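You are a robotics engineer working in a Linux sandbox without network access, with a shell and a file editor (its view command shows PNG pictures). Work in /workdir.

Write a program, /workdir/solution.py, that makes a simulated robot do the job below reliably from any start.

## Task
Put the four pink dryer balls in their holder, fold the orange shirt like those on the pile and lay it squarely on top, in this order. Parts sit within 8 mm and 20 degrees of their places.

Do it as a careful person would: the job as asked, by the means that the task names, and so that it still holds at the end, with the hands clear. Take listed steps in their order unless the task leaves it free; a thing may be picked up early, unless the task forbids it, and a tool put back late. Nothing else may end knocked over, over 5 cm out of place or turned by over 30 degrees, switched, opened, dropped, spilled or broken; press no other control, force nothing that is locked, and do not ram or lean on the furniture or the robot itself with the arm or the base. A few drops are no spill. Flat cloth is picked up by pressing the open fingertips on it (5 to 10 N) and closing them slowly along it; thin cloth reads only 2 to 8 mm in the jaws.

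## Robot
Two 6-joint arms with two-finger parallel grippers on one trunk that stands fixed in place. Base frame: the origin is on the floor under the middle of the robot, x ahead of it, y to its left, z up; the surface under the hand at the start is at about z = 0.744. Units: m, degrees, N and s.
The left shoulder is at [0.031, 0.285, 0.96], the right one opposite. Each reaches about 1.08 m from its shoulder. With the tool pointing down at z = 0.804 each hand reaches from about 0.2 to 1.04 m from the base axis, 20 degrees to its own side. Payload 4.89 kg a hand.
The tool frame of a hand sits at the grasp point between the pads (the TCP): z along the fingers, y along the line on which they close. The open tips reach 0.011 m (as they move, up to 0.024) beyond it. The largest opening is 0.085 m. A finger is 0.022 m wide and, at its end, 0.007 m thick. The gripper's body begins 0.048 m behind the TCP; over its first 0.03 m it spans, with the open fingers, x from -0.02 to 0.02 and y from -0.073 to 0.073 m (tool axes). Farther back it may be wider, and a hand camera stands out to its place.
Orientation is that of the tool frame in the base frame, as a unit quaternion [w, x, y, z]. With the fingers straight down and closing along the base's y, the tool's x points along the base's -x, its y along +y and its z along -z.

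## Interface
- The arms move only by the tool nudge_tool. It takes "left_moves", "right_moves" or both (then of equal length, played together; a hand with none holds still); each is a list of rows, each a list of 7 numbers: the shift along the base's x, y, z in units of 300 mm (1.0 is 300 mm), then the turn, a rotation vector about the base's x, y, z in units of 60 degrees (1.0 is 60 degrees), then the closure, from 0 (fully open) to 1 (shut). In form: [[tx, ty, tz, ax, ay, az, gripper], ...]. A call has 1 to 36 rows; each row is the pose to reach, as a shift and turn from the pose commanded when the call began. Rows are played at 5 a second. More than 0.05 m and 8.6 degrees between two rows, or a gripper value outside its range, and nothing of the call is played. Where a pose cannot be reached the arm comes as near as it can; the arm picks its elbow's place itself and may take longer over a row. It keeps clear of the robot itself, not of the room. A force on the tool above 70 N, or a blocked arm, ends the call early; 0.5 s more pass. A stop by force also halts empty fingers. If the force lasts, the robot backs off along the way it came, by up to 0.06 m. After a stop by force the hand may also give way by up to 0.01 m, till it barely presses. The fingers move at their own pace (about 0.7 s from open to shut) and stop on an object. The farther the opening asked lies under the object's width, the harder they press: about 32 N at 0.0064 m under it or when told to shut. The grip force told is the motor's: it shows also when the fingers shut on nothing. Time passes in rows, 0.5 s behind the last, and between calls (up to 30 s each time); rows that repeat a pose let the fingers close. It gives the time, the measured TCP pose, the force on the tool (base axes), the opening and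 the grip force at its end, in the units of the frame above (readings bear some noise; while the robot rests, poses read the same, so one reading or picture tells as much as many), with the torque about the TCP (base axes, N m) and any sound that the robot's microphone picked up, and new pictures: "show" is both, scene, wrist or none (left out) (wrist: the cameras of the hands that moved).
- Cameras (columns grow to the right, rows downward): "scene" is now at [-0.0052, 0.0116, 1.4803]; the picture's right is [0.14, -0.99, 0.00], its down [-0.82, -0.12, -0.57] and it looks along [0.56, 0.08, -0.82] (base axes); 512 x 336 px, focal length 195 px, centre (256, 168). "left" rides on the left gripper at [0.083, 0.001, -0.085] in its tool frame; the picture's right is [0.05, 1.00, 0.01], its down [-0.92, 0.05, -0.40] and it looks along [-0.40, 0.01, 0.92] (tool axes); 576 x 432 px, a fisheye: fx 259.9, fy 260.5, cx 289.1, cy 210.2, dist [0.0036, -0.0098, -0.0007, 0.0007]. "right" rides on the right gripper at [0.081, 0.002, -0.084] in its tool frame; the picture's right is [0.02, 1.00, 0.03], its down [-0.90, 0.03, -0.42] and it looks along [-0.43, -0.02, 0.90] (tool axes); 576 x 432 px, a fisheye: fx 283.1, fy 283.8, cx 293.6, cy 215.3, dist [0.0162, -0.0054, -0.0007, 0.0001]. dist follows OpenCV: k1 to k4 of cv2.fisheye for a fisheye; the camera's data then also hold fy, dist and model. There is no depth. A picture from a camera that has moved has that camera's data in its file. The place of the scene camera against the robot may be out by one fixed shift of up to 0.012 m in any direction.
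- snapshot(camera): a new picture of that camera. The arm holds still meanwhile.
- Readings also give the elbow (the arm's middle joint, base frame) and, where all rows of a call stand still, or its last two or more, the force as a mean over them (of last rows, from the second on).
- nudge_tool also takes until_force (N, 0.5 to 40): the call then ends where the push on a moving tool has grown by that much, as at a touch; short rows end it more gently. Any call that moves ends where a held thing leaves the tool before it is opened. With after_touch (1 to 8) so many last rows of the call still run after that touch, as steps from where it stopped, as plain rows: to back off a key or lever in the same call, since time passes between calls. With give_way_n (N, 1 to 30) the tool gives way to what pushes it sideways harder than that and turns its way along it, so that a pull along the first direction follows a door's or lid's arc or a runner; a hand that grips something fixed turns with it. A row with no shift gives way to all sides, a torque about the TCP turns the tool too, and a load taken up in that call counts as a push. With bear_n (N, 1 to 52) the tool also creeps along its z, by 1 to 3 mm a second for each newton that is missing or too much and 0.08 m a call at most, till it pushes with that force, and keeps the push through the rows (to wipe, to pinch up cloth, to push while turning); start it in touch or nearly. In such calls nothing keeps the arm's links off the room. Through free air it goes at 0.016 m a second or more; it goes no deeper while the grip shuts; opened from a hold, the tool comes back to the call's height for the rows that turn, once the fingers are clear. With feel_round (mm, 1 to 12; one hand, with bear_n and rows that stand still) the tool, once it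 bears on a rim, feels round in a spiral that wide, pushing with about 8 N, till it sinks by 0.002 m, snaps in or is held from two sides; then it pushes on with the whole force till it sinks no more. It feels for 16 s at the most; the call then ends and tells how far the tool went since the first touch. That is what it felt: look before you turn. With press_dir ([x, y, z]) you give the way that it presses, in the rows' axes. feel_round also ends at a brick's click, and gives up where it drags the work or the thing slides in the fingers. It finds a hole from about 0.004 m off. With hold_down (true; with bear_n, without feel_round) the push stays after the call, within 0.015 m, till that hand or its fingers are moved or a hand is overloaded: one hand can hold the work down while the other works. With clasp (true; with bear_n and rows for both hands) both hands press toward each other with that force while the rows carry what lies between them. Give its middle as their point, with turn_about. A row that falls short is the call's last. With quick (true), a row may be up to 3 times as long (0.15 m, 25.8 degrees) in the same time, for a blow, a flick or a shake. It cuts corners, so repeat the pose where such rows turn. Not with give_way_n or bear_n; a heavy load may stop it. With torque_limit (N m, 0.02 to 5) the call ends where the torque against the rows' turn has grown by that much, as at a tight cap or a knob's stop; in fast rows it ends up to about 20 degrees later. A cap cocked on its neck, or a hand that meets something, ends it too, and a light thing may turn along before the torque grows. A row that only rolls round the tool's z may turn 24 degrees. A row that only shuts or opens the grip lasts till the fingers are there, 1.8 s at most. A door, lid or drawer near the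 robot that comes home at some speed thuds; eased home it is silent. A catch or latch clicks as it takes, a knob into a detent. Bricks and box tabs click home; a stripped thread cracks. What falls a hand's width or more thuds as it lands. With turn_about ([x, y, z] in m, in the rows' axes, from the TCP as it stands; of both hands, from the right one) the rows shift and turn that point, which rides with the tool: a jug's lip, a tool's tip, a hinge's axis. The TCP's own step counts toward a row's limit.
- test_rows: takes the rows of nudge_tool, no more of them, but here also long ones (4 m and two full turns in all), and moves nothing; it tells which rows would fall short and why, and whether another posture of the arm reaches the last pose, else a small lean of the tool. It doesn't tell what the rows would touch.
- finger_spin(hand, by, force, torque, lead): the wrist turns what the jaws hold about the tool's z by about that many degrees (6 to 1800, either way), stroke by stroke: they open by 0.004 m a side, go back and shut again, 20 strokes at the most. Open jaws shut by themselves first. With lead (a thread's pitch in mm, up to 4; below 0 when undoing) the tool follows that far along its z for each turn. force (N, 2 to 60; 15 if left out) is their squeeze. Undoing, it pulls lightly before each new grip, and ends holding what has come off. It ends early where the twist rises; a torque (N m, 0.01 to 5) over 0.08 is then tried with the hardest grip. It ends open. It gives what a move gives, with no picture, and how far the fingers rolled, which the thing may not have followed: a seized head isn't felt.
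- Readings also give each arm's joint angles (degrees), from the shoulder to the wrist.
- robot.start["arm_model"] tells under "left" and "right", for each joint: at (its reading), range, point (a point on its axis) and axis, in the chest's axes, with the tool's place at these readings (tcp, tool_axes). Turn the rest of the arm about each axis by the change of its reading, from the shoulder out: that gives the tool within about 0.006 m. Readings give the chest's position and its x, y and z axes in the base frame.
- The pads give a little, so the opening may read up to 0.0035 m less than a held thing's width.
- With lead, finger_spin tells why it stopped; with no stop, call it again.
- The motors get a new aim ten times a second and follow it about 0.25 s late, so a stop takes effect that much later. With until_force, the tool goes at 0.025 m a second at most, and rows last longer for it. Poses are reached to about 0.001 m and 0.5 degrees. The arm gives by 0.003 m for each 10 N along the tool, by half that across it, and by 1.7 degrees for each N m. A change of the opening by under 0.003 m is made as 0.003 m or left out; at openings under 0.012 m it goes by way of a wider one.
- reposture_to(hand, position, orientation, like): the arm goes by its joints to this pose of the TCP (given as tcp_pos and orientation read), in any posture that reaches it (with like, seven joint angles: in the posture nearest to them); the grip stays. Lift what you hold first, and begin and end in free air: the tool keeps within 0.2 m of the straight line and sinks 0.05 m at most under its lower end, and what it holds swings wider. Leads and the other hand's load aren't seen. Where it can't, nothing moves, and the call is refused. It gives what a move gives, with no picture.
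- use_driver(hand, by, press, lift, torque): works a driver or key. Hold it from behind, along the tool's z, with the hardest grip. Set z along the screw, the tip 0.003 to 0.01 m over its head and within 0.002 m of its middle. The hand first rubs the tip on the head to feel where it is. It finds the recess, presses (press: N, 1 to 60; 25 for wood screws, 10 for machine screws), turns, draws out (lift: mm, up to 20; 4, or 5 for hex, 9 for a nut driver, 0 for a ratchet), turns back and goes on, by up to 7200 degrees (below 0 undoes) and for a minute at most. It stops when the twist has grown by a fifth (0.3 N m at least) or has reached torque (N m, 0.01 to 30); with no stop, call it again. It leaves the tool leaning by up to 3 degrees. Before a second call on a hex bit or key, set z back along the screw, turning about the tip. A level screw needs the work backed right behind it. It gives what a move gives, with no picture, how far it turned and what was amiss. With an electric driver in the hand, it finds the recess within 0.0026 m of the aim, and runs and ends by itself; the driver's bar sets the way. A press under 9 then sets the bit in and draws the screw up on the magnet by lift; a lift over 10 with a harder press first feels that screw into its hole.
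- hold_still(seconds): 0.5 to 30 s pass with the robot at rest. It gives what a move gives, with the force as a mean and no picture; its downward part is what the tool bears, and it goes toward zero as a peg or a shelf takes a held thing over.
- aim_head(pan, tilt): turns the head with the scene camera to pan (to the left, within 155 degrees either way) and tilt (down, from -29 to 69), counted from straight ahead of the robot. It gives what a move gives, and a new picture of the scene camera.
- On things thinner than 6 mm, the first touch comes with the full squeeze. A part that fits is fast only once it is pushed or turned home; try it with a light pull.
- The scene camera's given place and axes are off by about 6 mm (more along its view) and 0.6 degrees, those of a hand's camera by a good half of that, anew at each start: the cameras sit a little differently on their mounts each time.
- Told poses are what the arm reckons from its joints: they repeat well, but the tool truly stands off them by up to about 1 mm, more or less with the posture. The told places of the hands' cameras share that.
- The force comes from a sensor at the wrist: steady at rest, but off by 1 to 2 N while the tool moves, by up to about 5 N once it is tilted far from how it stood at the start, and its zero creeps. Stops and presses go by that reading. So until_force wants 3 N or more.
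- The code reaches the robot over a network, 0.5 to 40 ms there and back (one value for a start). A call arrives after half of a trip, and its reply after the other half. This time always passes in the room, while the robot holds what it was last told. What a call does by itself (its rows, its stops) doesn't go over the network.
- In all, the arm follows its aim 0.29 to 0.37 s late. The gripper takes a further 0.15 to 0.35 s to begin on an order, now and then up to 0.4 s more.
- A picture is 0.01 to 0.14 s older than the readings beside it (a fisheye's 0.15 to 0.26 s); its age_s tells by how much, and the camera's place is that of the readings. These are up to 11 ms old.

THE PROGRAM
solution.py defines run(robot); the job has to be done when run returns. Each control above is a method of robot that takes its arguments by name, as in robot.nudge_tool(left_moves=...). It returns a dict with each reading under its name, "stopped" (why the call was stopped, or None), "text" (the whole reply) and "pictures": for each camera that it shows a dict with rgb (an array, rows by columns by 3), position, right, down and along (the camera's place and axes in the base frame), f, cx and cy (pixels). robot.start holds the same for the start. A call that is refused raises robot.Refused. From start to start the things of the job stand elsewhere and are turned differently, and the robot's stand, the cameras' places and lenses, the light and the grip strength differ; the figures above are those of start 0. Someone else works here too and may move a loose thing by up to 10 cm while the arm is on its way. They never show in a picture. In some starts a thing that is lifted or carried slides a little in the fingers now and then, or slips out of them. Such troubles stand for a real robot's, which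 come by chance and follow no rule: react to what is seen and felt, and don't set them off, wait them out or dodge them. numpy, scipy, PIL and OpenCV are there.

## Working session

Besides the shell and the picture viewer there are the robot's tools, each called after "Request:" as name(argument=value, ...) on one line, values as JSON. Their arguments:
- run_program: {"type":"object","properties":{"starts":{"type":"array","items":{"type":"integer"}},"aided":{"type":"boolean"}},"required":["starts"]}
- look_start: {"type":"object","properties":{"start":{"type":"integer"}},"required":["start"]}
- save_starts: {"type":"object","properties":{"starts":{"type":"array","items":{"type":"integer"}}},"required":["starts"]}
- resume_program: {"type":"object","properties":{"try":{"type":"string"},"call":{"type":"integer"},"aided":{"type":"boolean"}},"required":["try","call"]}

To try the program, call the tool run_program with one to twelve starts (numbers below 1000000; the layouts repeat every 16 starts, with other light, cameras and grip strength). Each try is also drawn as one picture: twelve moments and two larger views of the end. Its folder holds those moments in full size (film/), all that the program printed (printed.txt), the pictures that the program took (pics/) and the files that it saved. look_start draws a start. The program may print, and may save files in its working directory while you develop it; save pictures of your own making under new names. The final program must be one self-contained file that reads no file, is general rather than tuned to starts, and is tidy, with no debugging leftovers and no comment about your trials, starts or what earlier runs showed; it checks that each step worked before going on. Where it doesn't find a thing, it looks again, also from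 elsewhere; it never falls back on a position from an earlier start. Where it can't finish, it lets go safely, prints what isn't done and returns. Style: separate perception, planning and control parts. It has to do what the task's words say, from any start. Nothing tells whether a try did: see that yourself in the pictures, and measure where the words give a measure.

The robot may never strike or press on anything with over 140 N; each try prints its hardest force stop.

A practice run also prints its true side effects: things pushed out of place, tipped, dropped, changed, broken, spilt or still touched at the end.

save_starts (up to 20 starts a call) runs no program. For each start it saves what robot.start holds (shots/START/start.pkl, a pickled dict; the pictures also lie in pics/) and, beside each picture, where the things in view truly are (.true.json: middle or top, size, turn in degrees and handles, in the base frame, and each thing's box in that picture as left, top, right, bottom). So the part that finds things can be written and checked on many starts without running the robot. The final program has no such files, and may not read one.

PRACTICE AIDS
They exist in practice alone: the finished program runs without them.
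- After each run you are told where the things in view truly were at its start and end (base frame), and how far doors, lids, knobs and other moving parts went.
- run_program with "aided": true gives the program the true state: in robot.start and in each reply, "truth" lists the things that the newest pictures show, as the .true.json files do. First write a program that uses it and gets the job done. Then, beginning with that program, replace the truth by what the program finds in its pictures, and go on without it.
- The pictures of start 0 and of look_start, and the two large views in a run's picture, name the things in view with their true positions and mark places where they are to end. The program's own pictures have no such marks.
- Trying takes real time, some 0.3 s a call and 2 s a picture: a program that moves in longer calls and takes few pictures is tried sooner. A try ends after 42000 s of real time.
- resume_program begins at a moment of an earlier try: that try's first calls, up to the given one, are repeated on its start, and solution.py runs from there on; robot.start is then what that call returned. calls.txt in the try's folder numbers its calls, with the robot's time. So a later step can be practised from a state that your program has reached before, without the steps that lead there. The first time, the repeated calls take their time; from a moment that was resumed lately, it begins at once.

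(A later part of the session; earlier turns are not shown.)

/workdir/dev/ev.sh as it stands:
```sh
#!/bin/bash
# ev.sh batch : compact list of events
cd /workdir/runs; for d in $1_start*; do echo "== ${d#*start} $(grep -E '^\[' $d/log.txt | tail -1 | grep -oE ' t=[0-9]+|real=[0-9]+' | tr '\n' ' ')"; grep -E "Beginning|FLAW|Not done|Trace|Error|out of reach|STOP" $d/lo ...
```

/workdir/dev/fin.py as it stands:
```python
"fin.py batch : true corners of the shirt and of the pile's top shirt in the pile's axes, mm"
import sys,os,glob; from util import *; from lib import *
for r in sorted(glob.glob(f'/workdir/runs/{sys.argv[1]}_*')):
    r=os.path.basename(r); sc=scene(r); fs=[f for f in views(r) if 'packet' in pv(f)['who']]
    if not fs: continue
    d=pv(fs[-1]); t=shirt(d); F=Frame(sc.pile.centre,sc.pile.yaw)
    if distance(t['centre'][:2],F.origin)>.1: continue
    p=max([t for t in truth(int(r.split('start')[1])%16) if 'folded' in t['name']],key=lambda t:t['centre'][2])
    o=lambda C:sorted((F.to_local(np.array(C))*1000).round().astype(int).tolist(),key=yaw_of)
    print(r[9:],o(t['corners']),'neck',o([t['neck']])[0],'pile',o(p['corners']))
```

```bash
cd /workdir/dev; cat src/45_shirt.py
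```

```text
class ClothHandling:
    """Pinching, carrying, releasing and looking at the shirt on the table."""

    def __init__(self, rig, scene):
        self.rig, self.scene = rig, scene
        self.yaws = {}

    def move(self, *legs):
        self._check_arrival(self.rig.move(*legs))

    def travel(self, poses, *then):
        """Take some hands to poses while an idle one waits on its own side."""
        idle = {hand: self.aside(hand) for hand in HANDS if not self.holds(hand)}
        self._check_arrival(self.rig.travel({**idle, **poses}, self.scene.clear_z, *then))

    def _check_arrival(self, arrived):
        if not arrived:
            self.rig.back_off()
            raise Setback("an arm was held up")

    def aside(self, hand):
        return Pose(np.array([0.42, 0.58 * SIDE[hand], self.scene.z + 0.3]), tool_axes(0), FULL_GAP)

    def holds(self, hand):
        return self.rig.aim[hand].gap == 0 and self.rig.gap(hand) > 0.0012

    def check_hold(self, *hands):
        if not all(self.holds(hand) for hand in hands):
            raise Setback("the shirt is not in the fingers")

    def view(self, centre, height, slant=0.22):
        """Look down on a place with the nearer hand."""
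        hand = nearer_hand(centre)
        yaw = self.scene.table.yaw / 2 if height > 0.38 else None
        self.travel({hand: viewpoint(hand, at(centre, self.scene.z), height, yaw, slant, 9)._replace(gap=FULL_GAP)},
                    pause(2))
        return self.rig.look(hand)

    def outline(self, view, centre, level):
        shape = Silhouette(view, self.scene.table, centre, self.scene.z + level)
        if shape.area < 0.002:
            raise Setback("the shirt is not where it was expected")
        self.scene.heap = shape.places.mean(0)
        return shape

    def silhouette(self, centre, height=0.46, level=0.004):
        return self.outline(self.view(centre, height), centre, level)

    def packet(self, near, level=0.0):
        """The folded shirt's silhouette and rectangle, where it lies about as the box `near`."""
        shape = self.outline(self.view(near.centre, level + 0.29, 0.05), near.centre, level + 0.014)
        return shape, shape.rectangle(near.yaw)

    def look_at_pile(self):
        scene = self.scene
        for height in (0.33, 0.45, 0.3, 0.36, 0.27):
            pile = find_top_shirt(self.view(scene.pile.centre, height, 0.05), scene.table, scene.pile.centre)
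            if pile is not None:
                shift, scene.pile = distance(pile.centre, scene.pile.centre), pile
                if shift < 0.03:
                    return pile
        raise Stuck("the top shirt of the pile is not to be seen")

    def pinch(self, spots, gap=0.04):
        """Press the open fingertips on the cloth and shut them along it.

        A spot is a place, a yaw and, if the hand is to turn far afterwards, that swing.
        """
        z = self.scene.z
        rots = {hand: level_jaws(hand, at(spot[0], z), nearest_yaw(hand, *spot), gap).rot
                for hand, spot in spots.items()}

        def poses(hands, height, opening):
            return {hand: tips_pose(at(spots[hand][0], z + height), rots[hand], opening) for hand in hands}

        self.yaws.update({hand: yaw_of(rot[:, 1]) - 90 for hand, rot in rots.items()})
        self.travel(poses(spots, 0.04, gap), Leg(poses(spots, 0.0005, gap), 0.07), pause(1),
                    Leg(poses(spots, 0.001, 0.0), rows=3))
        empty = [hand for hand in spots if not self.holds(hand)]
        if empty:
            self.move(Leg(poses(empty, 0.025, 0.0), SLOW), Leg({hand: Pose(gap=gap + 0.02) for hand in empty}),
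                      Leg(poses(empty, -0.0005, gap + 0.02), 0.05), pause(1), Leg(poses(empty, 0.0, 0.0), rows=6))
        self.check_hold(*spots)

    def scoop(self, grips, frame, rots, gaps):
        """Work one fingertip of each hand under an edge, up to its grip, while the jaws close in steps."""
        def poses(share, height, gap):
            return {hand: lower_tip_pose(grip.tip(frame, self.scene.z + height, share * (grip.depth + 0.008)),
                                         rots[hand], gap) for hand, grip in grips.items()}

        self.travel(poses(1, 0.04, gaps[0]), Leg(poses(1, 0.0, gaps[0]), 0.07))
        for share, gap in zip(np.linspace(1, 0, len(gaps))[1:], gaps[1:]):
            self.move(Leg({hand: Pose(gap=gap) for hand in grips}), Leg(poses(share, 0.0, gap), 0.05))
        self.move(Leg({hand: Pose(gap=0.0) for hand in grips}))
        self.check_hold(*grips)

    def press(self, strokes, yaw, gap, level):
        """Bring the fingertips down to a level at the start of each stroke and draw them to its end."""
        hand, z = nearer_hand(*strokes[0]), self.scene.z + level
        rot = level_jaws(hand, at(strokes[0][0], z), nearest_yaw(hand, strokes[0][0], yaw), gap).rot
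        legs = []
        for start, end in strokes:
            above, down, across, away = ({hand: tips_pose(at(place, z + height), rot, gap)} for place, height
                                         in ((start, 0.048), (start, 0.0), (end, 0.0), (end, 0.048)))
            legs += [Leg(above), Leg(down, 0.08), pause(1), Leg(across, 0.04, eased=True), Leg(away, 0.12)]
        self.travel(legs[0].poses, *legs[1:])

    def held(self, hand, place, height, swing=0.0):
        """The pose that brings what a hand pinches over a place, turned by `swing`."""
        return leaned(hand, at(place, self.scene.z + height), tool_axes(self.yaws[hand] + swing))

    def release(self, hands, gap=0.04, rows=1):
        aim = self.rig.aim
        opened = {hand: Pose(aim[hand].pos + (tip_reach(0) - tip_reach(gap)) * aim[hand].rot[:, 2], gap=gap)
                  for hand in hands}
        self.move(Leg(opened, rows=rows), pause(1),
                  Leg({hand: Pose(aim[hand].pos - 0.04 * aim[hand].rot[:, 2] + 0.02 * UP) for hand in hands}))

    def put_down(self):
        """Let go of the shirt, low over the open part of the table, and draw the hands back."""
        rig, scene = self.rig, self.scene
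        for hand in sorted(HANDS, key=self.holds):
            if self.holds(hand) and not self.holds(OTHER[hand]) and rig.tips(hand)[2] > scene.z + 0.05:
                spot = plan_fold_frame(scene.table, scene.room).origin
                low = level_jaws(hand, at(spot, scene.z + 0.06), outward_yaw(hand, spot), 0.0)
                rig.travel({OTHER[hand]: self.aside(OTHER[hand])}, scene.clear_z)
                rig.travel({hand: low}, np.clip(rig.aim[hand].pos[2], scene.z + 0.35, scene.z + 0.55))
            here = rig.aim[hand]
            rig.move(Leg({hand: Pose(gap=max(here.gap, 0.04))}), pause(1),
                     Leg({hand: Pose(here.pos + 0.04 * UP - 0.06 * here.rot[:, 2])}, SLOW))


class Unfolding(ClothHandling):
    """Turns the shirt, however it lies, into one that lies flat on its front with its sleeves spread."""

    CUFF_TO_CUFF = 0.76
    hold_bearing, began_at_hem = 0.0, False

    def run(self):
        """Returns the silhouette and the axes of the flat shirt."""
        goal = plan_fold_frame(self.scene.table, self.scene.room)
        shape = self._find_shirt()
        hem = find_hem(shape, goal.yaw)
        self.began_at_hem = not self.began_at_hem and hem is not None and hem_lies_free(shape, hem)
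        if not self.began_at_hem:
            self._take_body(shape)
            shape, hem = self._lay_by_cuffs("left", 0.6)
        for _ in range(3):
            shape, frame = self._spread_sleeves(*self._lay_by_hem(shape, hem, goal))
            if not shows_front(self.view(frame.to_base([0, -0.14]), 0.19, 0.05), self.scene.table, frame):
                return shape, frame
            cuffs = {hand: find_cuff(shape, frame, -SIDE[hand]) for hand in HANDS}
            hand = "left" if reach_cost("left", cuffs["left"][0]) < 0.17 else "right"
            self.pinch({hand: cuffs[hand]}, 0.06)
            shape, hem = self._lay_by_cuffs(hand, 0.8)
        raise Setback("the shirt does not come to lie on its front")

    def _find_shirt(self):
        scene = self.scene
        for lookout in range(len(scene.LOOKOUTS) + 2):
            shape = Silhouette(self.view(scene.heap, 0.42), scene.table, scene.heap, scene.z + 0.004)
            if shape.area > 0.012:
                shift, scene.heap = distance(scene.heap, shape.places.mean(0)), shape.places.mean(0)
                if shift < 0.08:
                    return shape
            else:
                sightings = (find_heap(view, Grid((0.65, 0.0), 1.0, 0.004), scene.z) for view in scene.overview(lookout))
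                scene.heap = next((place for place in sightings if place is not None), scene.heap)
        raise Stuck("the orange shirt is not to be seen on the table")

    def _take_body(self, shape):
        """Get the shirt's body into the left hand, by another part of it each time."""
        scene = self.scene
        if reach_cost("left", scene.heap) > 0.1:
            self._take_body_with("right", shape)
            self._hang(Trail(0.0, "right", plan_fold_frame(scene.table, scene.room).origin, None), 0.6)
            self.put_down()
            shape = self._find_shirt()
        self._take_body_with("left", shape)

    def _take_body_with(self, hand, shape):
        self.hold_bearing += 137.5
        spot = find_body_hold(shape, self.scene.room, self.hold_bearing)
        heights = (0.028, 0.018, 0.009) if spot is None else (0.028,) if shape.area < 0.06 else ()
        if any(self._grab_heap(hand, height) for height in heights):
            return
        if spot is None:
            raise Setback("the shirt was not caught")
        self.pinch({hand: (spot, outward_yaw(hand, spot))})

    def _grab_heap(self, hand, height):
        """Take hold of the top of the crumpled shirt, after a last look from close by."""
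        scene = self.scene
        for _ in range(4):
            spot, ground = scene.heap, scene.ground(scene.heap, 0.04)
            low = level_jaws(hand, at(spot, ground + height), outward_yaw(hand, spot), 0.05)
            self.travel({hand: Pose(low.pos - 0.13 * low.rot[:, 2], low.rot, FULL_GAP)}, pause(2))
            self.outline(self.rig.look(hand), spot, ground - scene.z + 0.03)
            if distance(spot, scene.heap) < 0.035:
                break
        self.move(Leg({hand: low._replace(pos=low.pos + 0.06 * UP)}), Leg({hand: low}, SLOW),
                  Leg({hand: Pose(gap=0.0)}))
        return self.holds(hand)

    def _take_cuffs(self, holder, first_height):
        """Get one cuff into each hand: the lowest point of a hanging shirt is a cuff."""
        scene = self.scene
        trail = plan_trail(scene.table, scene.room, holder)
        self.rig.face(at(trail.start, scene.z + 0.2))
        for height in (first_height, 0.8, 0.8):
            self._hang(trail, height)
            length = hanging_length(self.rig.look("scene"), at(trail.start, scene.z + height))
            if length > 0.62:
                return self._take_lowest_point(trail, self.CUFF_TO_CUFF, OTHER[holder])
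            self._take_lowest_point(trail, length, holder)
        raise Setback("no cuff came to hang lowest")

    def _hang(self, trail, height):
        """Lift the shirt over the start of the trail, straight up at first where other things are near."""
        holder, here = trail.holder, self.rig.aim[trail.holder].pos[:2]
        self.yaws[holder] = outward_yaw(holder, trail.start)
        first = here if self.scene.room(here) < 0.06 else (here + trail.start) / 2
        self.move(Leg({holder: self.held(holder, first, 0.38), OTHER[holder]: self.aside(OTHER[holder])}, BRISK),
                  Leg({holder: self.held(holder, trail.start, height - 0.08)}, BRISK),
                  Leg({holder: self.held(holder, trail.start, height)}), pause(2))
        self.scene.heap = trail.start
        self.check_hold(holder)

    def _take_lowest_point(self, trail, length, taker):
        """Trail the hanging shirt's tip out on the table and pinch it with `taker`."""
        scene, holder = self.scene, trail.holder
        if taker == holder:
            low = self.held(holder, trail.end, 0.07)
        else:
            low = self.held(holder, 0.85 * trail.end + 0.15 * trail.start, length - 0.24)
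        self.move(Leg({holder: self.held(holder, trail.start, max(length, 0.2) + 0.02)}, BRISK),
                  Leg({holder: low}, 0.35, eased=True))
        self.check_hold(holder)
        if taker == holder:
            self.release([holder], 0.07)
        spot = 0.8 * trail.start + 0.2 * trail.end
        watch = viewpoint(taker, at(spot if taker == holder else trail.start, scene.z), 0.27, scene.table.yaw)
        self.move(Leg({taker: watch._replace(gap=FULL_GAP)}, BRISK), pause(1))
        shape = self.outline(self.rig.look(taker), spot, 0.006)
        self.pinch({taker: shape.far_end(trail.end + 0.6 * unit(trail.end - trail.start))}, 0.06)

    def _pair(self, frame):
        """A function that gives both hands' poses for what they hold, at (u, v) and its mirror."""
        swing = wrap(frame.yaw + 90 - yaw_of(self.rig.tips("left") - self.rig.tips("right")))
        return lambda u, v, height: {hand: self.held(hand, frame.to_base([SIDE[hand] * u, v]), height, swing)
                                     for hand in HANDS}

    def _lay_by_cuffs(self, holder, first_height):
        """Stretch the shirt between its cuffs and draw it onto the table, so that its hem lies free."""
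        rig, scene = self.rig, self.scene
        self._take_cuffs(holder, first_height)
        frame = plan_cuff_frame(scene.table, scene.room)
        both = self._pair(frame)
        raised = {hand: Pose(at(pose.pos, max(pose.pos[2], scene.z + 0.2))) for hand, pose in rig.aim.items()}
        self.move(Leg(raised, 0.3), Leg(both(0.31, 0.2, 0.31), 0.3))
        rig.move(Leg(both(0.39, 0.2, 0.31), 0.025), until_force=3)
        self.check_hold(*HANDS)
        half = distance(rig.tips("left"), rig.tips("right")) / 2 - 0.008
        self.move(Leg(both(half, 0.3, 0.26)), pause(2), Leg(both(half, 0.07, 0.04)), Leg(both(half, 0, 0.012), 0.15))
        self.release(HANDS)
        shape = self.silhouette(frame.to_base([0, 0.1]), 0.4)
        hem = find_hem(shape, frame.yaw)
        if hem is None or not hem_lies_free(shape, hem):
            raise Setback("the hem does not lie free")
        return shape, hem

    def _lay_by_hem(self, shape, hem, goal):
        """Hang the shirt from the corners of its hem and draw it out on the table, collar first."""
        corners = {hand: find_hem_corner(shape, hem, SIDE[hand], 0.012) for hand in HANDS}
        self.pinch({hand: (corners[hand], hem.yaw) for hand in HANDS}, 0.03)
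        half = distance(*corners.values()) / 2 - 0.005
        here, there = self._pair(Frame(hem.origin, hem.yaw)), self._pair(goal)
        self.move(Leg(here(half, 0.17, 0.1)), Leg(here(half, 0.14, 0.42), 0.3), Leg(there(half, -0.1, 0.52)),
                  Leg(there(half, -0.33, 0.49)), pause(2))
        self.check_hold(*HANDS)
        self.move(*[Leg(there(half, v, height)) for v, height in ((-0.33, 0.44), (-0.28, 0.375), (-0.14, 0.32), (0.12, 0.045))],
                  Leg(there(half, 0.175, 0.012), 0.15), Leg(there(half, 0.185, 0.002), SLOW))
        self.release(HANDS, 0.03, 3)
        return self._flat_shirt(goal.to_base([0, -0.04]), goal.yaw)

    def _flat_shirt(self, centre, yaw, least_scale=0.93):
        shape = self.silhouette(centre)
        frame = find_body(shape, yaw)
        if frame is None or frame.scale < least_scale:
            raise Setback("the shirt does not lie flat")
        return shape, frame

    def _spread_sleeves(self, shape, frame):
        """Lay both sleeves out to the sides, and stroke out a pleat that this leaves across the back."""
        full_scale = frame.scale
        for _ in range(3):
            cuffs = {hand: find_cuff(shape, frame, SIDE[hand])
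                     for hand in HANDS if not sleeve_spread(shape, frame, SIDE[hand])}
            if not cuffs or any(distance(frame.to_local(place), (0, 0.1)) < 0.285 for place, _ in cuffs.values()):
                break
            self._swing_out(shape, frame, cuffs)
            shape, frame = self._flat_shirt(frame.to_base([0, -0.02]), frame.yaw, 0.78)
        pleat = (full_scale - frame.scale) * (HEM_CORNER[1] - NECK_POINT[1])
        if pleat > 0.01:
            yoke = frame.to_base([0, NECK_POINT[1] + 0.04])
            self.press([(yoke, yoke - pleat * heading(frame.yaw))], frame.yaw, 0.07, 0.0005)
            shape, frame = self._flat_shirt(frame.to_base([0, -0.02]), frame.yaw)
        if min(np.abs(list(shape.span(frame, -0.12, 0.04).values()))) < 0.28:
            raise Setback("the sleeves do not lie spread")
        return shape, frame

    def _swing_out(self, shape, frame, cuffs):
        ways = {hand: FROM_UNDER if sleeve_turned_under(shape, frame, SIDE[hand]) else FROM_OVER for hand in cuffs}
        self.pinch({hand: (*cuffs[hand], -SIDE[hand] * ways[hand].swing) for hand in cuffs})
        paths = {hand: [self.held(hand, *step) for step in spreading_path(
            hand, frame, cuffs[hand][0], self.yaws[hand], self.scene.table, ways[hand])] for hand in cuffs}
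        self.move(*[Leg(poses, 0.18) for poses in in_step(paths)])
        self.release(cuffs, 0.04, 3)


class Folding(ClothHandling):
    """Folds the flat shirt: both sides with their sleeves onto its back, then the collar to the hem."""

    SLEEVE_PINCH = 0.04
    BULGE = 0.011
    HEM_TUCK = 0.052

    def run(self, shape, frame):
        """Returns the rectangle of the folded shirt, its yaw toward its collar."""
        half = self.scene.pile.size.mean() / 2 - self.BULGE
        ends = [find_sleeve_end(shape, frame, SIDE[hand]) for hand in HANDS]
        top, bottom = frame.scale * NECK_POINT[1], frame.scale * HEM_CORNER[1]
        frame = Frame(frame.origin, frame.yaw)
        for end in ends:
            self._fold_side(frame, end, half)
        shape = self.silhouette(frame.origin, 0.36, 0.01)
        for _ in range(2):
            wide = [hand for hand, u in shape.span(frame, 0.15, 0.25).items() if abs(u) > half + 0.014]
            if not wide:
                break
            for hand in wide:
                self._fold_hem_corner(frame, shape.span(frame, bottom - 0.045, bottom - 0.025)[hand], bottom - 0.035)
            shape = self.silhouette(frame.origin, 0.36, 0.01)
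        self._fold_in_half(shape, frame, top, bottom)
        return self.packet(Box(frame.to_base([0, bottom - half]), None, frame.yaw))

    def _fold_side(self, frame, sleeve_end, half):
        """Take the end of a sleeve to its mirror image, so that the side follows, and then toward the hem."""
        path = side_fold_path(frame, sleeve_end, half, self.SLEEVE_PINCH)
        hand = nearer_hand(sleeve_end, *(step[0] for step in path))
        self.pinch({hand: (sleeve_end, frame.yaw)}, self.SLEEVE_PINCH)
        self.move(*[Leg({hand: self.held(hand, *step)}, 0.2) for step in path[:5]], pause(1),
                  *[Leg({hand: self.held(hand, *step)}, 0.2) for step in path[5:]])
        self.check_hold(hand)
        self.release([hand], 0.035)

    def _fold_hem_corner(self, frame, edge, v):
        """Turn in a corner of the hem that has not followed its side."""
        side = np.sign(edge)
        corner = frame.to_base([edge - side * 0.01, v])
        hand = nearer_hand(corner)
        self.pinch({hand: (corner, frame.yaw)}, 0.03)
        self.move(*[Leg({hand: self.held(hand, frame.to_base([side * u, v]), height)}, SLOW)
                    for u, height in ((0.09, 0.02), (self.HEM_TUCK + 0.015, 0.024), (self.HEM_TUCK, 0.01))])
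        self.release([hand], 0.02)

    def _fold_in_half(self, shape, frame, top, bottom):
        """Take both shoulders from the sides and turn them over onto the hem."""
        scene, aim = self.scene, self.rig.aim
        start, end = top + 0.04, bottom - 0.03
        edges = shape.span(frame, start - 0.01, start + 0.01)
        plans = {hand: plan_half_fold(hand, frame, edges[hand] - SIDE[hand] * SHOULDER_DEPTH, start, end,
                                      scene.z, scene.ground) for hand in HANDS}
        self.scoop({hand: plans[hand].grip for hand in HANDS}, frame, {hand: plans[hand].rot for hand in HANDS},
                   (0.045, 0.028, 0.014))
        self.move(*[Leg(poses, 0.2) for poses in in_step({hand: plans[hand].path for hand in HANDS})])
        self.move(Leg({hand: Pose(gap=0.025) for hand in HANDS}),
                  Leg({hand: Pose(aim[hand].pos - 0.05 * aim[hand].rot[:, 2]) for hand in HANDS}, SLOW))


class Stacking(ClothHandling):
    """Lays the folded shirt on the pile. It hangs from its open end on the way, which keeps it folded."""

    SIDE_YIELD, COLLAR_YIELD = 0.005, 0.016

    def run(self, shape, packet):
        """Returns the silhouette and the rectangle of the shirt as it then lies on the pile."""
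        scene = self.scene
        pile, level = self.look_at_pile(), scene.z + PILE_HEIGHT
        v = packet.size[0] / 2 - 0.04
        edges = shape.span(Frame(packet.centre, packet.yaw), v - 0.01, v + 0.01)
        places = {hand: (edges[hand] - SIDE[hand] * SIDE_DEPTH, v) for hand in HANDS}
        carry = plan_side_carry(places, packet, scene.z, advanced(pile, self.SIDE_YIELD), level, scene.ground)
        if carry is None:
            hand = nearer_hand(pile.centre)
            packet = self._hand_over(places, packet, hand)
            carry = plan_carry({hand: collar_grip(hand, packet, pile)}, packet, scene.z,
                               advanced(pile, self.COLLAR_YIELD), level, scene.ground)
        if carry is None:
            raise Setback("the arms find no way to the pile")
        self._carry(carry, packet)
        self._pat_flat(self._smooth_corners(pile))
        return self.packet(pile, PILE_HEIGHT)

    def _hand_over(self, places, packet, hand):
        """Lay the packet where the one hand that reaches the pile can take it."""
        scene = self.scene
        for box in islice(stopovers(scene.table, scene.room, scene.ground, packet, scene.pile, hand), 6):
            carry = plan_side_carry(places, packet, scene.z, box, scene.z, scene.ground)
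            if carry is not None:
                self._carry(carry, packet)
                return self.packet(box)[1]
        return packet

    def _carry(self, carry, packet):
        self.scoop(carry.grips, Frame(packet.centre, packet.yaw), carry.rots, (0.08, 0.06, 0.042, 0.024))
        self.move(*[Leg(poses, SLOW) for poses in carry.rising])
        slack = self._pull_taut(carry.rising[-1]) if len(carry.grips) > 1 else 0.0
        self.check_hold(*carry.grips)
        crossing, laying, (opened, withdrawn, raised) = ([parted(poses, slack) for poses in steps]
                                                         for steps in (carry.crossing, carry.laying, carry.leaving))
        self.move(*[Leg(poses) for poses in crossing], pause(1))
        self.check_hold(*carry.grips)
        self.move(*[Leg(poses, 0.08) for poses in laying])
        self.move(Leg(opened, 0.03), pause(1), Leg(withdrawn, 0.06), Leg(raised, 0.15))

    def _pull_taut(self, poses):
        """Move both hands apart till the cloth between them draws. Returns the slack that each took up."""
        self.rig.move(Leg(parted(poses, 0.011), 0.006), until_force=3)
        return np.mean([distance(self.rig.aim[hand].pos, pose.pos) for hand, pose in poses.items()]) - 0.003

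    def _smooth_corners(self, pile):
        """Stroke the shoulders out over the corners of the pile. Returns the shirt's rectangle."""
        shape, packet = self.packet(pile, PILE_HEIGHT)
        for _ in range(4):
            stroke = plan_corner_stroke(shape, packet, pile)
            if stroke is None:
                break
            self.press([stroke], pile.yaw, 0.0, PILE_HEIGHT + 0.003)
            shape, packet = self.packet(pile, PILE_HEIGHT)
        return packet

    def _pat_flat(self, packet):
        places = Frame(packet.centre, packet.yaw).to_base(PATS)
        self.press(list(zip(places, places)), packet.yaw + 90, 0.03, PILE_HEIGHT + 0.013)
```

```bash
cd /workdir/dev; cat src/22_plan_shirt.py
```

```text
def leaned(hand, tips, rot, gap=0.0):
    """A pose with the fingertips at `tips`, swung outward from `rot` no more than reaching needs."""
    axis = at(-left_of(heading(outward_yaw(hand, tips))), 0)
    homeward = at(unit(ARM_BASE[hand][:2] - tips[:2]), 0)
    for short in np.arange(0, 0.3, 0.02):
        for angle in range(0, int(np.interp(tips[2] - NOMINAL_TABLE_Z, (0.01, 0.25), (41, 101))), 5):
            pose = tips_pose(tips + short * homeward, turn(axis, angle) @ rot, gap)
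            if reaches(hand, *pose[:2], 0.02):
                return pose
    return tips_pose(tips, rot, gap)


def tips_pose(tips, rot, gap):
    """The pose that has the lowest edge of the fingertips at the height of `tips`."""
    return Pose(tips + FINGER_WIDTH / 2 * abs(rot[2, 0]) * UP - tip_reach(gap) * rot[:, 2], rot, gap)


def level_jaws(hand, tips, yaw, gap):
    """A pose whose jaws close level, as nearly across `yaw` as reaching allows."""
    outward = outward_yaw(hand, tips)
    for share in (0.0, 0.25, 0.5, 0.75, 1.0):
        for lean in range(0, 41, 5):
            pose = tips_pose(tips, tool_axes(yaw + share * wrap(outward - yaw), lean), gap)
            if reaches(hand, *pose[:2]):
                return pose
    return pose


def edge_axes(inward, tilt, camera_side):
    """Jaws one over the other, for an edge: the tips swing toward the yaw `inward` by `tilt`.

    The camera is to the left (`camera_side` 1) or to the right (-1) of that way.
    """
    return tool_axes(inward - 90 * camera_side, 0.0, tilt * camera_side)


def lower_tip_pose(tip, rot, gap):
    """The pose that has the outer edge of the lower fingertip at `tip`."""
    return tips_pose(tip + (gap / 2 + FINGER_THICKNESS) * np.sign(rot[2, 1]) * rot[:, 1], rot, gap)


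def nearest_yaw(hand, place, yaw, swing=0.0):
    """Of the two yaws that close the jaws along the same line, the easier one to `swing` from."""
    best = outward_yaw(hand, place) - np.clip(swing / 2, -68, 68)
    return best + wrap(yaw - best, 180)


def nearer_hand(*places):
    return min(HANDS, key=lambda hand: max(distance(ARM_BASE[hand][:2], place[:2]) for place in places))


def reach_cost(hand, places, height=0.0):
    """Zero where a hand works at ease at a height over the table; steep where it cannot."""
    radius = np.linalg.norm(places - ARM_BASE[hand][:2], axis=-1)
    limit = np.interp(height, (0.0, 0.4, 0.6, 0.82), (1.04, 1.03, 0.98, 0.85))
    return (np.maximum(radius - limit + 0.17, 0) + 20 * np.maximum(radius - limit, 0)
            + 5 * np.maximum(0.38 - radius, 0))


def crowding_cost(free, wanted):
    """Grows as cloth comes nearer than `wanted` to other things or to the table's edges."""
    return np.maximum(wanted - free, 0) + 60 * np.maximum(0.015 - free, 0)


def table_places(table, step=0.02):
    deep, aside = np.meshgrid(np.arange(0.02, table.DEPTH, step), np.arange(0.05, 1.1, step))
    return table.corner + deep.reshape(-1, 1) * table.inward + aside.reshape(-1, 1) * table.rightward


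def covering(outline):
    """Places along an outline and inside it, dense enough to miss no obstacle."""
    inner = [place for place in Grid((0.0, 0.0), 0.5, 0.1).places().reshape(-1, 2)
             if cv2.pointPolygonTest(outline.astype(np.float32), tuple(place), True) > 0.02]
    return np.vstack([along([*outline, outline[0]], 0.06), inner])


Trail = namedtuple("Trail", "cost holder start end")


def plan_trail(table, room, holder, length=0.42):
    """A stroke that trails the hanging shirt's tip out on the table, toward the free hand."""
    options = []
    starts = table_places(table)
    for swing in (0, -20, 20):
        way = SIDE[holder] * heading(table.yaw + 90 + swing)
        track = starts[:, None] + np.linspace(0, length, 7)[:, None] * way
        cost = (crowding_cost(np.minimum(room(track), table.margin(track)).min(1) - 0.11, 0.08)
                + reach_cost(holder, starts, 0.82) + reach_cost(holder, track[:, -1], 0.5)
                + 2 * reach_cost(OTHER[holder], track[:, 2]) + 0.05 * np.abs(track[:, 1, 1]) + abs(swing) / 2000)
        options.append(Trail(cost.min(), holder, *track[cost.argmin(), [0, -1]]))
    return min(options, key=lambda option: option.cost)


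def plan_frame(table, room, lying, swept, grips):
    """The best axes for the shirt on the table, with its hem away from the robot.

    In those axes the outline `lying` has to be on the table and `swept` clear of other things;
    `grips` are the left hand's (u, v, height), which the right hand mirrors.
    """
    origins, options = table_places(table), []
    for swing in range(-40, 57, 6):
        frame = Frame(origins[:, None], table.yaw + swing)
        cost = (crowding_cost(room(frame.to_base(covering(swept))).min(1), 0.05)
                + 0.7 * np.maximum(0.01 - table.margin(frame.to_base(swept)), 0).sum(1)
                + crowding_cost(table.margin(frame.to_base(lying)).min(1), 0.04)
                + 0.05 * np.abs(origins[:, 1]) + abs(frame.yaw) / 1500)
        for hand in HANDS:
            for u, v, height in grips:
                cost += reach_cost(hand, frame.to_base([SIDE[hand] * u, v])[:, 0], height)
        options += [(cost[index], Frame(origins[index], frame.yaw)) for index in np.argsort(cost)[:40]]

    def crossing(frame):
        return max(clash(*(arm_spheres(hand, leaned(hand, at(frame.to_base([SIDE[hand] * u, v]), table.z + height),
                                                    tool_axes(frame.yaw))) for hand in HANDS))
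                   for u, v, height in grips if u > 0.1)

    return cheapest(options, lambda frame: 40 * crossing(frame))[1]


def plan_cuff_frame(table, room):
    """Where the shirt is laid while it is held by both cuffs."""
    return plan_frame(table, room, mirrored([(0.25, 0), (0.14, 0.21)]),
                      mirrored([(0.43, -0.03), (0.43, 0.16), (0.2, 0.34)]),
                      [(0.38, 0, 0), (0.38, 0.3, 0.33), (0.11, 0.18, 0)])


def plan_fold_frame(table, room):
    """Where the shirt is spread out and folded."""
    return plan_frame(table, room, mirrored([(0.06, -0.2), (0.16, -0.16), (0.27, -0.05), (0.27, 0.0), (0.14, 0.21)]),
                      mirrored([(0.24, -0.28), (0.39, -0.1), (0.39, 0.02), (0.2, 0.22)]),
                      [(0.11, 0.185, 0), (0.105, -0.33, 0.49), (0.16, -0.22, 0), (0.36, -0.02, 0), (0.06, 0.17, 0)])


# How a trailing sleeve is spread: its final bearing from the armpit and the cuff's outward turn.
Spreading = namedtuple("Spreading", "bearing swing")
FROM_OVER, FROM_UNDER = Spreading(-10, 10), Spreading(-17, 220)


def spreading_path(hand, frame, cuff, yaw, table, way):
    """(place, height, swing) that take a cuff, pinched at `yaw`, out to where the sleeve lies at ease."""
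    side = SIDE[hand]
    start = frame.to_local(cuff) * [side, 1] - ARMPIT
    length = distance(CUFF, ARMPIT) - 0.03
    if table.margin(cuff) < 0.035:
        length = np.clip(np.linalg.norm(start) - 0.03, 0.13, length)

    def place(share, reach):
        bearing = yaw_of(start) + share * (way.bearing - yaw_of(start))
        return frame.to_base((ARMPIT + reach * length * heading(bearing)) * [side, 1])

    free = 152 + side * wrap(yaw - outward_yaw(hand, cuff)) + side * (
        outward_yaw(hand, cuff) - outward_yaw(hand, place(1, 1)))
    swing = -side * min(way.swing * (yaw_of(start) < -50), free)
    steps = ((0.25, 0.75, 0.08), (0.8, 0.68, 0.1), (1.0, 0.9, 0.04), (1.0, 1.0, 0.012), (1.0, 0.98, 0.003))
    return [(place(share, reach), height, swing * share) for share, reach, height in steps]


def turning_path(start, end, floor):
    """(place, height) of the arc that folds cloth over, halfway between two places."""
    middle, radius = (start + end) / 2, distance(start, end) / 2
    return [(middle + out * (start - middle), floor + up * radius)
            for out, up in ((0.94, 0.33), (0.3, 0.84), (-0.33, 0.87), (-0.82, 0.48), (-1.0, 0.05))]


# A sleeve is taken across the back to v = ACROSS_V, and then turned toward the hem about a crease
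# that is given by a point and its normal.
ACROSS_V = -0.045
SLEEVE_CREASE = np.array([-0.053, -0.009]), heading(37)
SLEEVE_TURN = 68


def side_fold_path(frame, sleeve_end, half, pinch):
    """(place, height, swing) that fold a side over at `half` from the middle and lay its sleeve along it."""
    local = frame.to_local(sleeve_end)
    mirror = np.array([np.sign(local[0]), 1])
    start = local * mirror - [pinch / 2, 0]
    straight = ARMPIT + distance(start, ARMPIT) * unit(CUFF - ARMPIT)
    across = np.array([2 * half - straight[0], ACROSS_V])
    steps = [(*step, 0.0) for step in turning_path(start, across, 0.008)]
    point, normal = SLEEVE_CREASE
    beyond = (point - across) @ normal
    if beyond > 0.035:
        steps += [(*step, -SLEEVE_TURN * share * mirror[0]) for step, share
                  in zip(turning_path(across, across + 2 * beyond * normal, 0.012), (0.1, 0.4, 0.7, 0.95, 1.0))]
    return [(frame.to_base(place * mirror), height, swing) for place, height, swing in steps]


class Grip(namedtuple("Grip", "place depth inward camera_side slew", defaults=(0.0,))):
    """A hold `depth` inside an edge of the shirt, in its axes; the fingers point `slew` off `inward`."""

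    def tip(self, frame, z, short=0.0):
        """Where the fingertips are on their way in, `short` of the grip's depth."""
        way = heading(frame.yaw + self.inward + 0.7 * self.slew) / heading(0.7 * self.slew)[0]
        return at(frame.to_base(self.place) - short * (1 + abs(self.slew) / 300) * way, z)

    def axes(self, frame, tilt, droop):
        """The tool's axes, with the cloth sloping down from the fingers by `droop`."""
        return (turn(at(-frame.axes[0], 0), droop)
                @ edge_axes(frame.yaw + self.inward + self.slew, tilt, self.camera_side))


def grip_pose(hand, grip, frame, z, gap, ground, tilt, roll=None):
    """The pose for a grip, as near to `tilt` as the arm allows.

    `roll` turns the jaws about the fingers, as far as the wrist lets it; it is given as the
    angle and the wrist's roll to be expected there.
    """
    tip = grip.tip(frame, z)

    def pose(option):
        rot = grip.axes(frame, *option)
        if roll:
            rot = rot @ turn(UP, roll[0])
            wrist = roll[1] + wrap(posture(hand, *tips_pose(tip, rot, gap)[:2]).roll - roll[1])
            rot = rot @ turn(UP, np.clip(wrist, -160, 160) - wrist)
        return lower_tip_pose(tip, rot, gap) if gap else tips_pose(tip, rot, gap)

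    options = [(angle, droop) for angle in range(tilt, 27, -4) for droop in range(0, 51, 5)]
    options.sort(key=lambda option: tilt - option[0] + 0.8 * option[1])
    return easiest(hand, map(pose, options), ground)


SHOULDER_DEPTH, SIDE_DEPTH, COLLAR_DEPTH = 0.02, 0.03, 0.048


def side_grips(hand, place, slews):
    return [Grip(np.array(place), SIDE_DEPTH, -90 * SIDE[hand], -SIDE[hand], slew * SIDE[hand]) for slew in slews]


def awkwardness(*angles):
    """What it costs, beside a strain, to be off the best angles by so much."""
    return np.sum(np.square(angles)) / 1200 ** 2


def gripping_cost(hand, grip, frame, z, ground):
    pose = grip_pose(hand, grip, frame, z, 0.024, ground, 48)
    droop, tilt = np.degrees(np.arcsin(np.abs(pose.rot[2, :2])))
    return strain(hand, pose, ground) + awkwardness(2.5 * (48 - tilt), 2.5 * droop, grip.slew)


HalfFold = namedtuple("HalfFold", "grip rot path")
SHOULDER_SPREAD = 0.007


def plan_half_fold(hand, frame, u, start, end, z, ground):
    """A grip on a shoulder and the poses that turn it over, from v = `start` to v = `end`."""
    side = SIDE[hand]

    def middle_roll(camera_side):
        rot = edge_axes(frame.yaw - 90 * side, 48, camera_side) @ turn(UP, -90 * side)
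        return posture(hand, at(frame.to_base([u, 0]), z + 0.15), rot).roll

    camera_side = min((1, -1), key=lambda option: abs(middle_roll(option)) - 10 * side * option)
    slew = min(side_grips(hand, (u, end), range(0, 61, 10)),
               key=lambda grip: gripping_cost(hand, grip, frame, z + 0.02, ground)).slew

    def pose(share, rise, angle, tilt, gap=0.0):
        place = np.array([u + side * SHOULDER_SPREAD * min(2 * share, 1), start + share * (end - start)])
        grip = Grip(place, SHOULDER_DEPTH, -90 * side, camera_side, share * slew)
        return grip_pose(hand, grip, frame, z + rise * (end - start), gap, ground, tilt,
                         roll=(-side * angle, middle_roll(camera_side) + side * (90 - angle)))

    steps = ((0.03, 0.14, 15, 40), (0.2, 0.34, 50, 44), (0.47, 0.45, 90, 48), (0.75, 0.4, 130, 48),
             (0.93, 0.21, 165, 48), (1.0, 0.085, 180, 48))
    return HalfFold(Grip(np.array([u, start]), SHOULDER_DEPTH, -90 * side, camera_side), pose(0, 0, 0, 36, 0.014).rot,
                    [pose(*step) for step in steps])


# How the held edge of a packet goes from hanging to lying: the shares of the packet's length
# by which it is back and up, and the best tilt and droop of the fingers there.
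Stage = namedtuple("Stage", "back rise angles")
HANGING, SLOPING, LYING = Stage(1.0, 1.0, (40, 30)), Stage(0.25, 0.47, (50, 20)), Stage(0.0, 0.05, (50, 0))
PACKET_HEIGHT = 0.035

Carry = namedtuple("Carry", "grips rots rising crossing laying leaving")


def holding_pose(grip, packet, z, stage, angles):
    """The pose of a hand that holds a packet at a stage of laying it on a surface at height z."""
    frame, length = Frame(packet.centre, packet.yaw), grip.place[1] + packet.size[0] / 2
    tip = grip._replace(place=grip.place - [0, stage.back * length]).tip(frame, z + stage.rise * length)
    return lower_tip_pose(tip, grip.axes(frame, *angles), 0.008)._replace(gap=0.0)


def leaving_poses(grip, packet, z, rot):
    """The poses in which a hand opens and draws away from a packet that it has laid down."""
    steps = ((0.012, 0.007), (grip.depth + 0.012, 0.016), (grip.depth + 0.016, 0.07))
    return [lower_tip_pose(grip.tip(Frame(packet.centre, packet.yaw), z + rise, short), rot, 0.036)
            for short, rise in steps]


def holding_choices(hand, grip, packet, z, stage, ground, bias=0):
    """(cost, tilt and droop, the arm's spheres) for the ways in which a hand can hold the packet."""
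    def below(places, radii):
        on_packet = (stage is LYING) & (box_distance(packet, places) < radii - 0.01)
        return np.maximum(ground(places, radii), on_packet * (z + PACKET_HEIGHT))

    found = []
    for angles in product(range(0, 61, 10), range(-40, 61, 10)):
        poses = [holding_pose(grip, packet, z, stage, angles)]
        if stage is LYING:
            poses += leaving_poses(grip, packet, z, poses[0].rot)[1:]
        cost = max(strain(hand, pose, below) for pose in poses)
        if cost < BEARABLE_STRAIN:
            found.append((cost + awkwardness(*np.subtract(angles, stage.angles) - bias), angles,
                          np.vstack([arm_spheres(hand, pose) for pose in poses])))
    return found


def best_together(choices):
    """The cost and the angles of the best choice for each hand, with the arms clear of each other."""
    cost, best = cheapest(((sum(choice[0] for choice in pair), pair) for pair in product(*choices)),
                          lambda pair: clash(*(choice[2] for choice in pair)))
    return cost, best and [choice[1] for choice in best]


def grip_pairs(places, packet, z, target, target_z, ground):
    """Grips on both sides of the packet, those first that are easiest to take and to lay on the target."""
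    def options(hand):
        return [(grip, gripping_cost(hand, grip, Frame(packet.centre, packet.yaw), z, ground),
                 holding_choices(hand, grip, target, target_z, LYING, ground))
                for grip in side_grips(hand, places[hand], range(-60, 61, 20))]

    pairs = []
    for pair in product(*map(options, HANDS)):
        grips, costs, choices = zip(*pair)
        pairs.append((sum(costs) + best_together(choices)[0], dict(zip(HANDS, grips))))
    return [grips for cost, grips in sorted(pairs, key=lambda pair: pair[0]) if cost < 2 * BEARABLE_STRAIN]


def plan_carry(grips, packet, z, target, target_z, ground):
    """Poses that lift the packet till it hangs and lay it on the target; None if the arms cannot."""
    def box(share):
        return Box(packet.centre + share * (target.centre - packet.centre), packet.size,
                   packet.yaw + share * wrap(target.yaw - packet.yaw))

    def poses(share, level, stage, angles):
        return {hand: holding_pose(grips[hand], box(share), level, stage, pair) for hand, pair in zip(grips, angles)}

    high, stations = max(z, target_z) + 0.025, (0.0, 0.45, 0.7, 0.85, 1.0)
    steps = [(0.0, z, SLOPING), *((share, high, HANGING) for share in stations),
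             *((1.0, target_z, stage) for stage in (HANGING, SLOPING, LYING))]
    keys, biases = [], np.zeros((len(grips), 2))
    for share, level, stage in reversed(steps):
        keys.insert(0, best_together([holding_choices(hand, grips[hand], box(share), level, stage, ground, bias)
                                      for hand, bias in zip(grips, biases)])[1])
        if keys[0] is None:
            return None
        biases = np.subtract(keys[0], stage.angles) / 2
    shares = (1 - np.cos(np.linspace(0, np.pi, int(distance(packet.centre, target.centre) / 0.018) + 6))) / 2
    crossing = [poses(share, high, HANGING, interp1d(stations, keys[1:-3], axis=0)(share)) for share in shares[1:]]
    solved = [poses(*step, angles) for step, angles in zip(steps, keys)]
    rising, laying = solved[:2], solved[-3:]
    leaving = in_step({hand: leaving_poses(grips[hand], target, target_z, laying[-1][hand].rot) for hand in grips})
    taking = {hand: grip_pose(hand, grip, Frame(packet.centre, packet.yaw), z, 0.024, ground, 48)
              for hand, grip in grips.items()}
    between = [{hand: halfway(a[hand], b[hand]) for hand in grips} for a, b in zip(solved, solved[1:])]
    if any(joint_strain(step, ground) > BEARABLE_STRAIN for step in (taking, *solved, *between, *crossing, *leaving)):
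        return None
    return Carry(grips, {hand: pose.rot for hand, pose in taking.items()}, rising, crossing, laying, leaving)


def plan_side_carry(places, *task):
    """The best carry with one hand at each of two places; `task` is as for `plan_carry`."""
    carries = (plan_carry(grips, *task) for grips in grip_pairs(places, *task)[:12])
    return next(filter(None, carries), None)


def parted(poses, by):
    """Poses with each hand's fingertips moved so far from the middle between them."""
    tips = {hand: (pose.pos + tip_reach(pose.gap) * pose.rot[:, 2])[:2] for hand, pose in poses.items()}
    middle = np.mean(list(tips.values()), axis=0)
    return {hand: pose._replace(pos=pose.pos + by * at(unit(tips[hand] - middle), 0)) for hand, pose in poses.items()}


def collar_grip(hand, packet, target, depth=COLLAR_DEPTH):
    """A grip on the middle of the collar's edge, with the wrist far from its limits."""
    def roll(side):
        return max(abs(posture(hand, at(box.centre, NOMINAL_TABLE_Z), edge_axes(box.yaw + 180, 50, side)).roll)
                   for box in (packet, target))
    return Grip(np.array([0.0, packet.size[0] / 2 - depth]), depth, 180.0, min((1, -1), key=roll))


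def stopovers(table, room, ground, packet, target, hand):
    """Free places on the table from which `hand` alone can take the packet by its collar, the best first."""
    places = table_places(table, 0.05)
    places = places[(room(places) > 0.17) & (table.margin(places) > 0.13)]
    for place in sorted(places, key=lambda place: distance(place, packet.centre)):
        box = Box(place, packet.size, packet.yaw + wrap(target.yaw - packet.yaw) / 2)
        lift = grip_pose(hand, collar_grip(hand, box, target, -0.03), Frame(place, box.yaw), table.z, FULL_GAP, ground, 48)
        if strain(hand, lift, ground) == 0 and abs(lift.rot[2, 1]) > 0.73:
            yield box


# Where a packet is thickest, in its own axes.
PATS = np.vstack([mirrored([(0.045, 0.015), (0.05, -0.035), (0.018, -0.03)]), [(0.0, -0.025)]])


def plan_corner_stroke(shape, packet, pile):
    """A stroke over a shoulder toward the corner of the pile that it leaves bare; None if both are covered."""
    corners = Frame(pile.centre, pile.yaw).to_base(mirrored([pile.size[::-1] / 2]))
    shoulders = Frame(packet.centre, packet.yaw).to_base(mirrored([(0.048, 0.03)]))
    bare = -shape.depth(corners)
    if bare.max() < 0.02:
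        return None
    start, corner = shoulders[bare.argmax()], corners[bare.argmax()]
    return start, start + min(bare.max() + 0.008, 0.042) * unit(corner - start)
```

```bash
cd /workdir/dev; ./ev.sh 024; python3 fin.py 024; tail -25 ../runs/024_start74/log.txt | cut -c1-220
```

```text
== 64  t=675 real=6092 
[137] _fold_in_half<run<fold_and_stack rows=4 dt=2.1 t=287.6 real=2383 l:[0.834,0.126,0.809] F[-1.5,0.1,0.4] g25.2 r:[0.706,-0.025,0.809] F[-0.6,-0.1,
 left hand out of reach: row 4 (row 4: joint 3 at its end (1 is at the shoulder); short by 0.006 m and 0.0 degrees) | the left wrist leant on somethin
AGAIN: an arm was held up.
[139] put_down<fold_and_stack<fold_and_stack rows=7 dt=2.3 t=291.1 real=2427 l:[0.834,0.127,0.833] F[-0.8,0.8,0.4] g40.3 STOP stopped in row 7 (left h
 left hand out of reach: row 6 (row 6: joint 3 at its end (1 is at the shoulder); short by 0.01 m and 0.0 degrees) | the left wrist leant on something
 fold_flaw None size (0.170,0.174) pile (0.168,0.166) out 0.008 off (0.564,-0.236) skew 6.007
 fold_flaw None size (0.171,0.169) pile (0.167,0.165) out 0.007 off (-0.000,-0.006) skew 3.196
== 67  t=358 real=3572 
 fold_flaw None size (0.181,0.193) pile (0.176,0.171) out 0.004 off (0.380,-0.275) skew 28.448
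 fold_flaw None size (0.181,0.188) pile (0.175,0.171) out 0.008 off (0.000,0.005) skew -0.155
== 68  t=380 real=3394 
 fold_flaw None size (0.174,0.192) pile (0.176,0.172) out 0.006 off (0.430,-0.283) skew 30.644
 stack_flaw the shirt does not lie squarely on the pile size (0.178,0.189) pile (0.176,0.173) out 0.003 off (-0.018,-0.002) skew -4.014
== 70  t=385 real=3691 
 fold_flaw None size (0.176,0.168) pile (0.173,0.169) out 0.008 off (0.305,0.482) skew -53.506
 fold_flaw None size (0.165,0.168) pile (0.173,0.169) out 0.012 off (0.003,0.002) skew -2.870
== 71  t=355 real=3230 
 fold_flaw None size (0.169,0.161) pile (0.167,0.163) out 0.006 off (0.481,-0.224) skew 24.422
 fold_flaw None size (0.166,0.151) pile (0.168,0.164) out 0.006 off (-0.002,-0.005) skew 3.348
== 72  t=373 real=3471 
 fold_flaw None size (0.181,0.180) pile (0.173,0.168) out 0.007 off (0.391,0.473) skew -26.988
 fold_flaw None size (0.179,0.184) pile (0.173,0.167) out 0.006 off (-0.001,0.005) skew 1.129
== 74  t=97 real=94 
Not done: the shirt is not folded on the pile (the top shirt of the pile is not to be seen).
== 76  t=427 real=3965 
 fold_flaw None size (0.170,0.166) pile (0.173,0.168) out 0.005 off (0.011,0.411) skew -88.643
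 fold_flaw None size (0.169,0.162) pile (0.174,0.169) out 0.005 off (0.012,0.001) skew -4.271
== 77  t=345 real=3063 
 fold_flaw None size (0.178,0.166) pile (0.171,0.166) out 0.002 off (0.253,0.547) skew -45.409
 fold_flaw None size (0.175,0.156) pile (0.171,0.166) out 0.002 off (-0.002,-0.000) skew -0.274
== 79  t=397 real=3491 
 fold_flaw None size (0.175,0.171) pile (0.170,0.167) out 0.004 off (0.420,-0.172) skew 30.356
 fold_flaw None size (0.168,0.166) pile (0.170,0.167) out 0.006 off (0.007,-0.003) skew -1.059
== 81  t=429 real=4011 
 fold_flaw None size (0.168,0.154) pile (0.169,0.166) out 0.003 off (0.775,-0.193) skew 67.346
 fold_flaw None size (0.154,0.150) pile (0.169,0.166) out 0.007 off (0.007,0.011) skew 1.600
== 97  t=953 real=7770 
[93] pinch<_take_lowest_point<_take_cuffs rows=14 dt=4.3 t=129.5 real=517 r:[0.811,-0.308,0.761] F[0.6,0.3,2.5] g0.0 STOP stopped in row 14 (right han
AGAIN: an arm was held up.
 left hand out of reach: row 3 (row 3: joint 3 at its end (1 is at the shoulder); short by 0.011 m and 0.0 degrees)
AGAIN: the shirt is not in the fingers.
AGAIN: the sleeves do not lie spread.
AGAIN: the shirt is not in the fingers.
64 [[-78, -91], [74, -92], [85, 65], [-76, 68]] neck [12, 76] pile [[-70, -92], [88, -88], [91, 84], [-93, 84]]
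67 [[-82, -79], [88, -78], [89, 94], [-81, 95]] neck [6, 80] pile [[-70, -90], [89, -87], [93, 85], [-92, 86]]
68 [[-94, -90], [79, -70], [71, 93], [-103, 85]] neck [-9, 74] pile [[-66, -86], [92, -83], [96, 90], [-88, 89]]
70 [[-72, -76], [89, -68], [59, 89], [-68, 85]] neck [-5, 87] pile [[-72, -86], [87, -84], [91, 89], [-93, 90]]
71 [[-81, -71], [67, -88], [84, 74], [-39, 100]] neck [6, 85] pile [[-70, -85], [89, -83], [93, 89], [-91, 91]]
72 [[-80, -86], [83, -83], [94, 91], [-79, 96]] neck [-4, 75] pile [[-69, -93], [89, -90], [93, 83], [-91, 83]]
76 [[-59, -81], [90, -72], [75, 78], [-75, 85]] neck [-11, 78] pile [[-72, -89], [87, -86], [88, 87], [-96, 85]]
77 [[-76, -84], [75, -82], [75, 85], [-77, 88]] neck [3, 69] pile [[-66, -89], [93, -86], [95, 87], [-88, 87]]
79 [[-68, -76], [83, -84], [69, 78], [-86, 92]] neck [3, 78] pile [[-73, -88], [86, -84], [89, 88], [-95, 89]]
81 [[-67, -57], [81, -64], [59, 93], [-42, 110]] neck [6, 94] pile [[-70, -90], [88, -87], [91, 86], [-93, 87]]
[65] _put_in_holder<_stow<run rows=5q dt=1.7 t=77.4 real=73 l:[0.45,0.5,1.096] F[-0.7,-0.3,0.2] g85.3 r:[0.908,-0.38,0.835] F[-0.2,-0.1,-1.0] g49.6 
[67] _put_in_holder<_stow<run rows=2 dt=1.1 t=78.5 real=75 r:[0.908,-0.379,0.804] F[-0.6,0.1,-0.2] g49.6 
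[68] _put_in_holder<_stow<run rows=4 dt=1.4 t=79.9 real=76 r:[0.908,-0.38,0.785] F[-0.4,-0.4,-0.1] g49.6 
[69] _let_go<_put_in_holder<_stow rows=8 dt=2.6 t=82.5 real=78 r:[0.908,-0.38,0.905] F[-0.1,0.0,0.0] g59.6 
[70] _empty_cells<_put_in_holder<_stow rows=3q dt=1.3 t=83.8 real=79 l:[0.45,0.5,1.096] F[-0.5,-0.3,-0.8] g85.3 r:[0.968,-0.384,0.919] F[-0.9,-0.6,-0.4] g59.6 
[72] _empty_cells<run<run rows=3 dt=1.3 t=85.1 real=80 l:[0.45,0.5,1.096] F[-0.4,-0.3,-0.5] g85.3 r:[0.968,-0.384,0.919] F[-1.1,-0.1,-0.4] g59.6 
BALLS DONE 73
[74] view<look_at_pile<fold_and_stack rows=7q dt=2.1 t=87.2 real=83 l:[0.42,0.58,1.036] F[-0.3,-0.2,-0.1] g85.3 r:[0.628,-0.396,0.973] F[0.3,0.7,-0.2] g85.3 
   > rectangle ((0.577,-0.387),(0.169,0.166),30.367)
   > find_top_shirt None
[76] view<look_at_pile<fold_and_stack rows=4q dt=1.6 t=88.8 real=84 l:[0.42,0.58,1.036] F[-0.1,0.3,-0.5] g85.3 r:[0.623,-0.384,1.092] F[-0.7,0.6,-1.0] g85.3 
   > rectangle ((0.577,-0.387),(0.170,0.165),30.605)
   > find_top_shirt None
[78] view<look_at_pile<fold_and_stack rows=4q dt=1.6 t=90.4 real=86 l:[0.42,0.58,1.036] F[0.2,-0.4,0.2] g85.3 r:[0.63,-0.396,0.942] F[0.1,0.2,-0.3] g85.3 
   > rectangle ((0.577,-0.387),(0.168,0.165),30.284)
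   > find_top_shirt None
[80] view<look_at_pile<fold_and_stack rows=3q dt=1.4 t=91.8 real=88 l:[0.419,0.58,1.036] F[-0.2,-0.6,-1.0] g85.3 r:[0.626,-0.395,1.002] F[0.4,0.5,-1.2] g85.3 
   > rectangle ((0.577,-0.387),(0.169,0.166),30.568)
   > find_top_shirt None
[82] view<look_at_pile<fold_and_stack rows=4 dt=1.5 t=93.3 real=90 l:[0.42,0.58,1.036] F[-0.1,-1.2,-0.8] g85.3 r:[0.631,-0.396,0.913] F[-0.2,0.6,-0.5] g85.3 
   > rectangle ((0.577,-0.387),(0.168,0.165),30.317)
   > find_top_shirt None
[84] put_down<run<run rows=8 dt=2.4 t=95.7 real=92 l:[0.419,0.58,1.137] F[-0.5,-0.5,-1.3] g85.3 
[85] put_down<run<run rows=7 dt=2.0 t=97.7 real=94 r:[0.637,-0.397,1.013] F[0.2,0.3,-1.0] g85.3 
Not done: the shirt is not folded on the pile (the top shirt of the pile is not to be seen).
```

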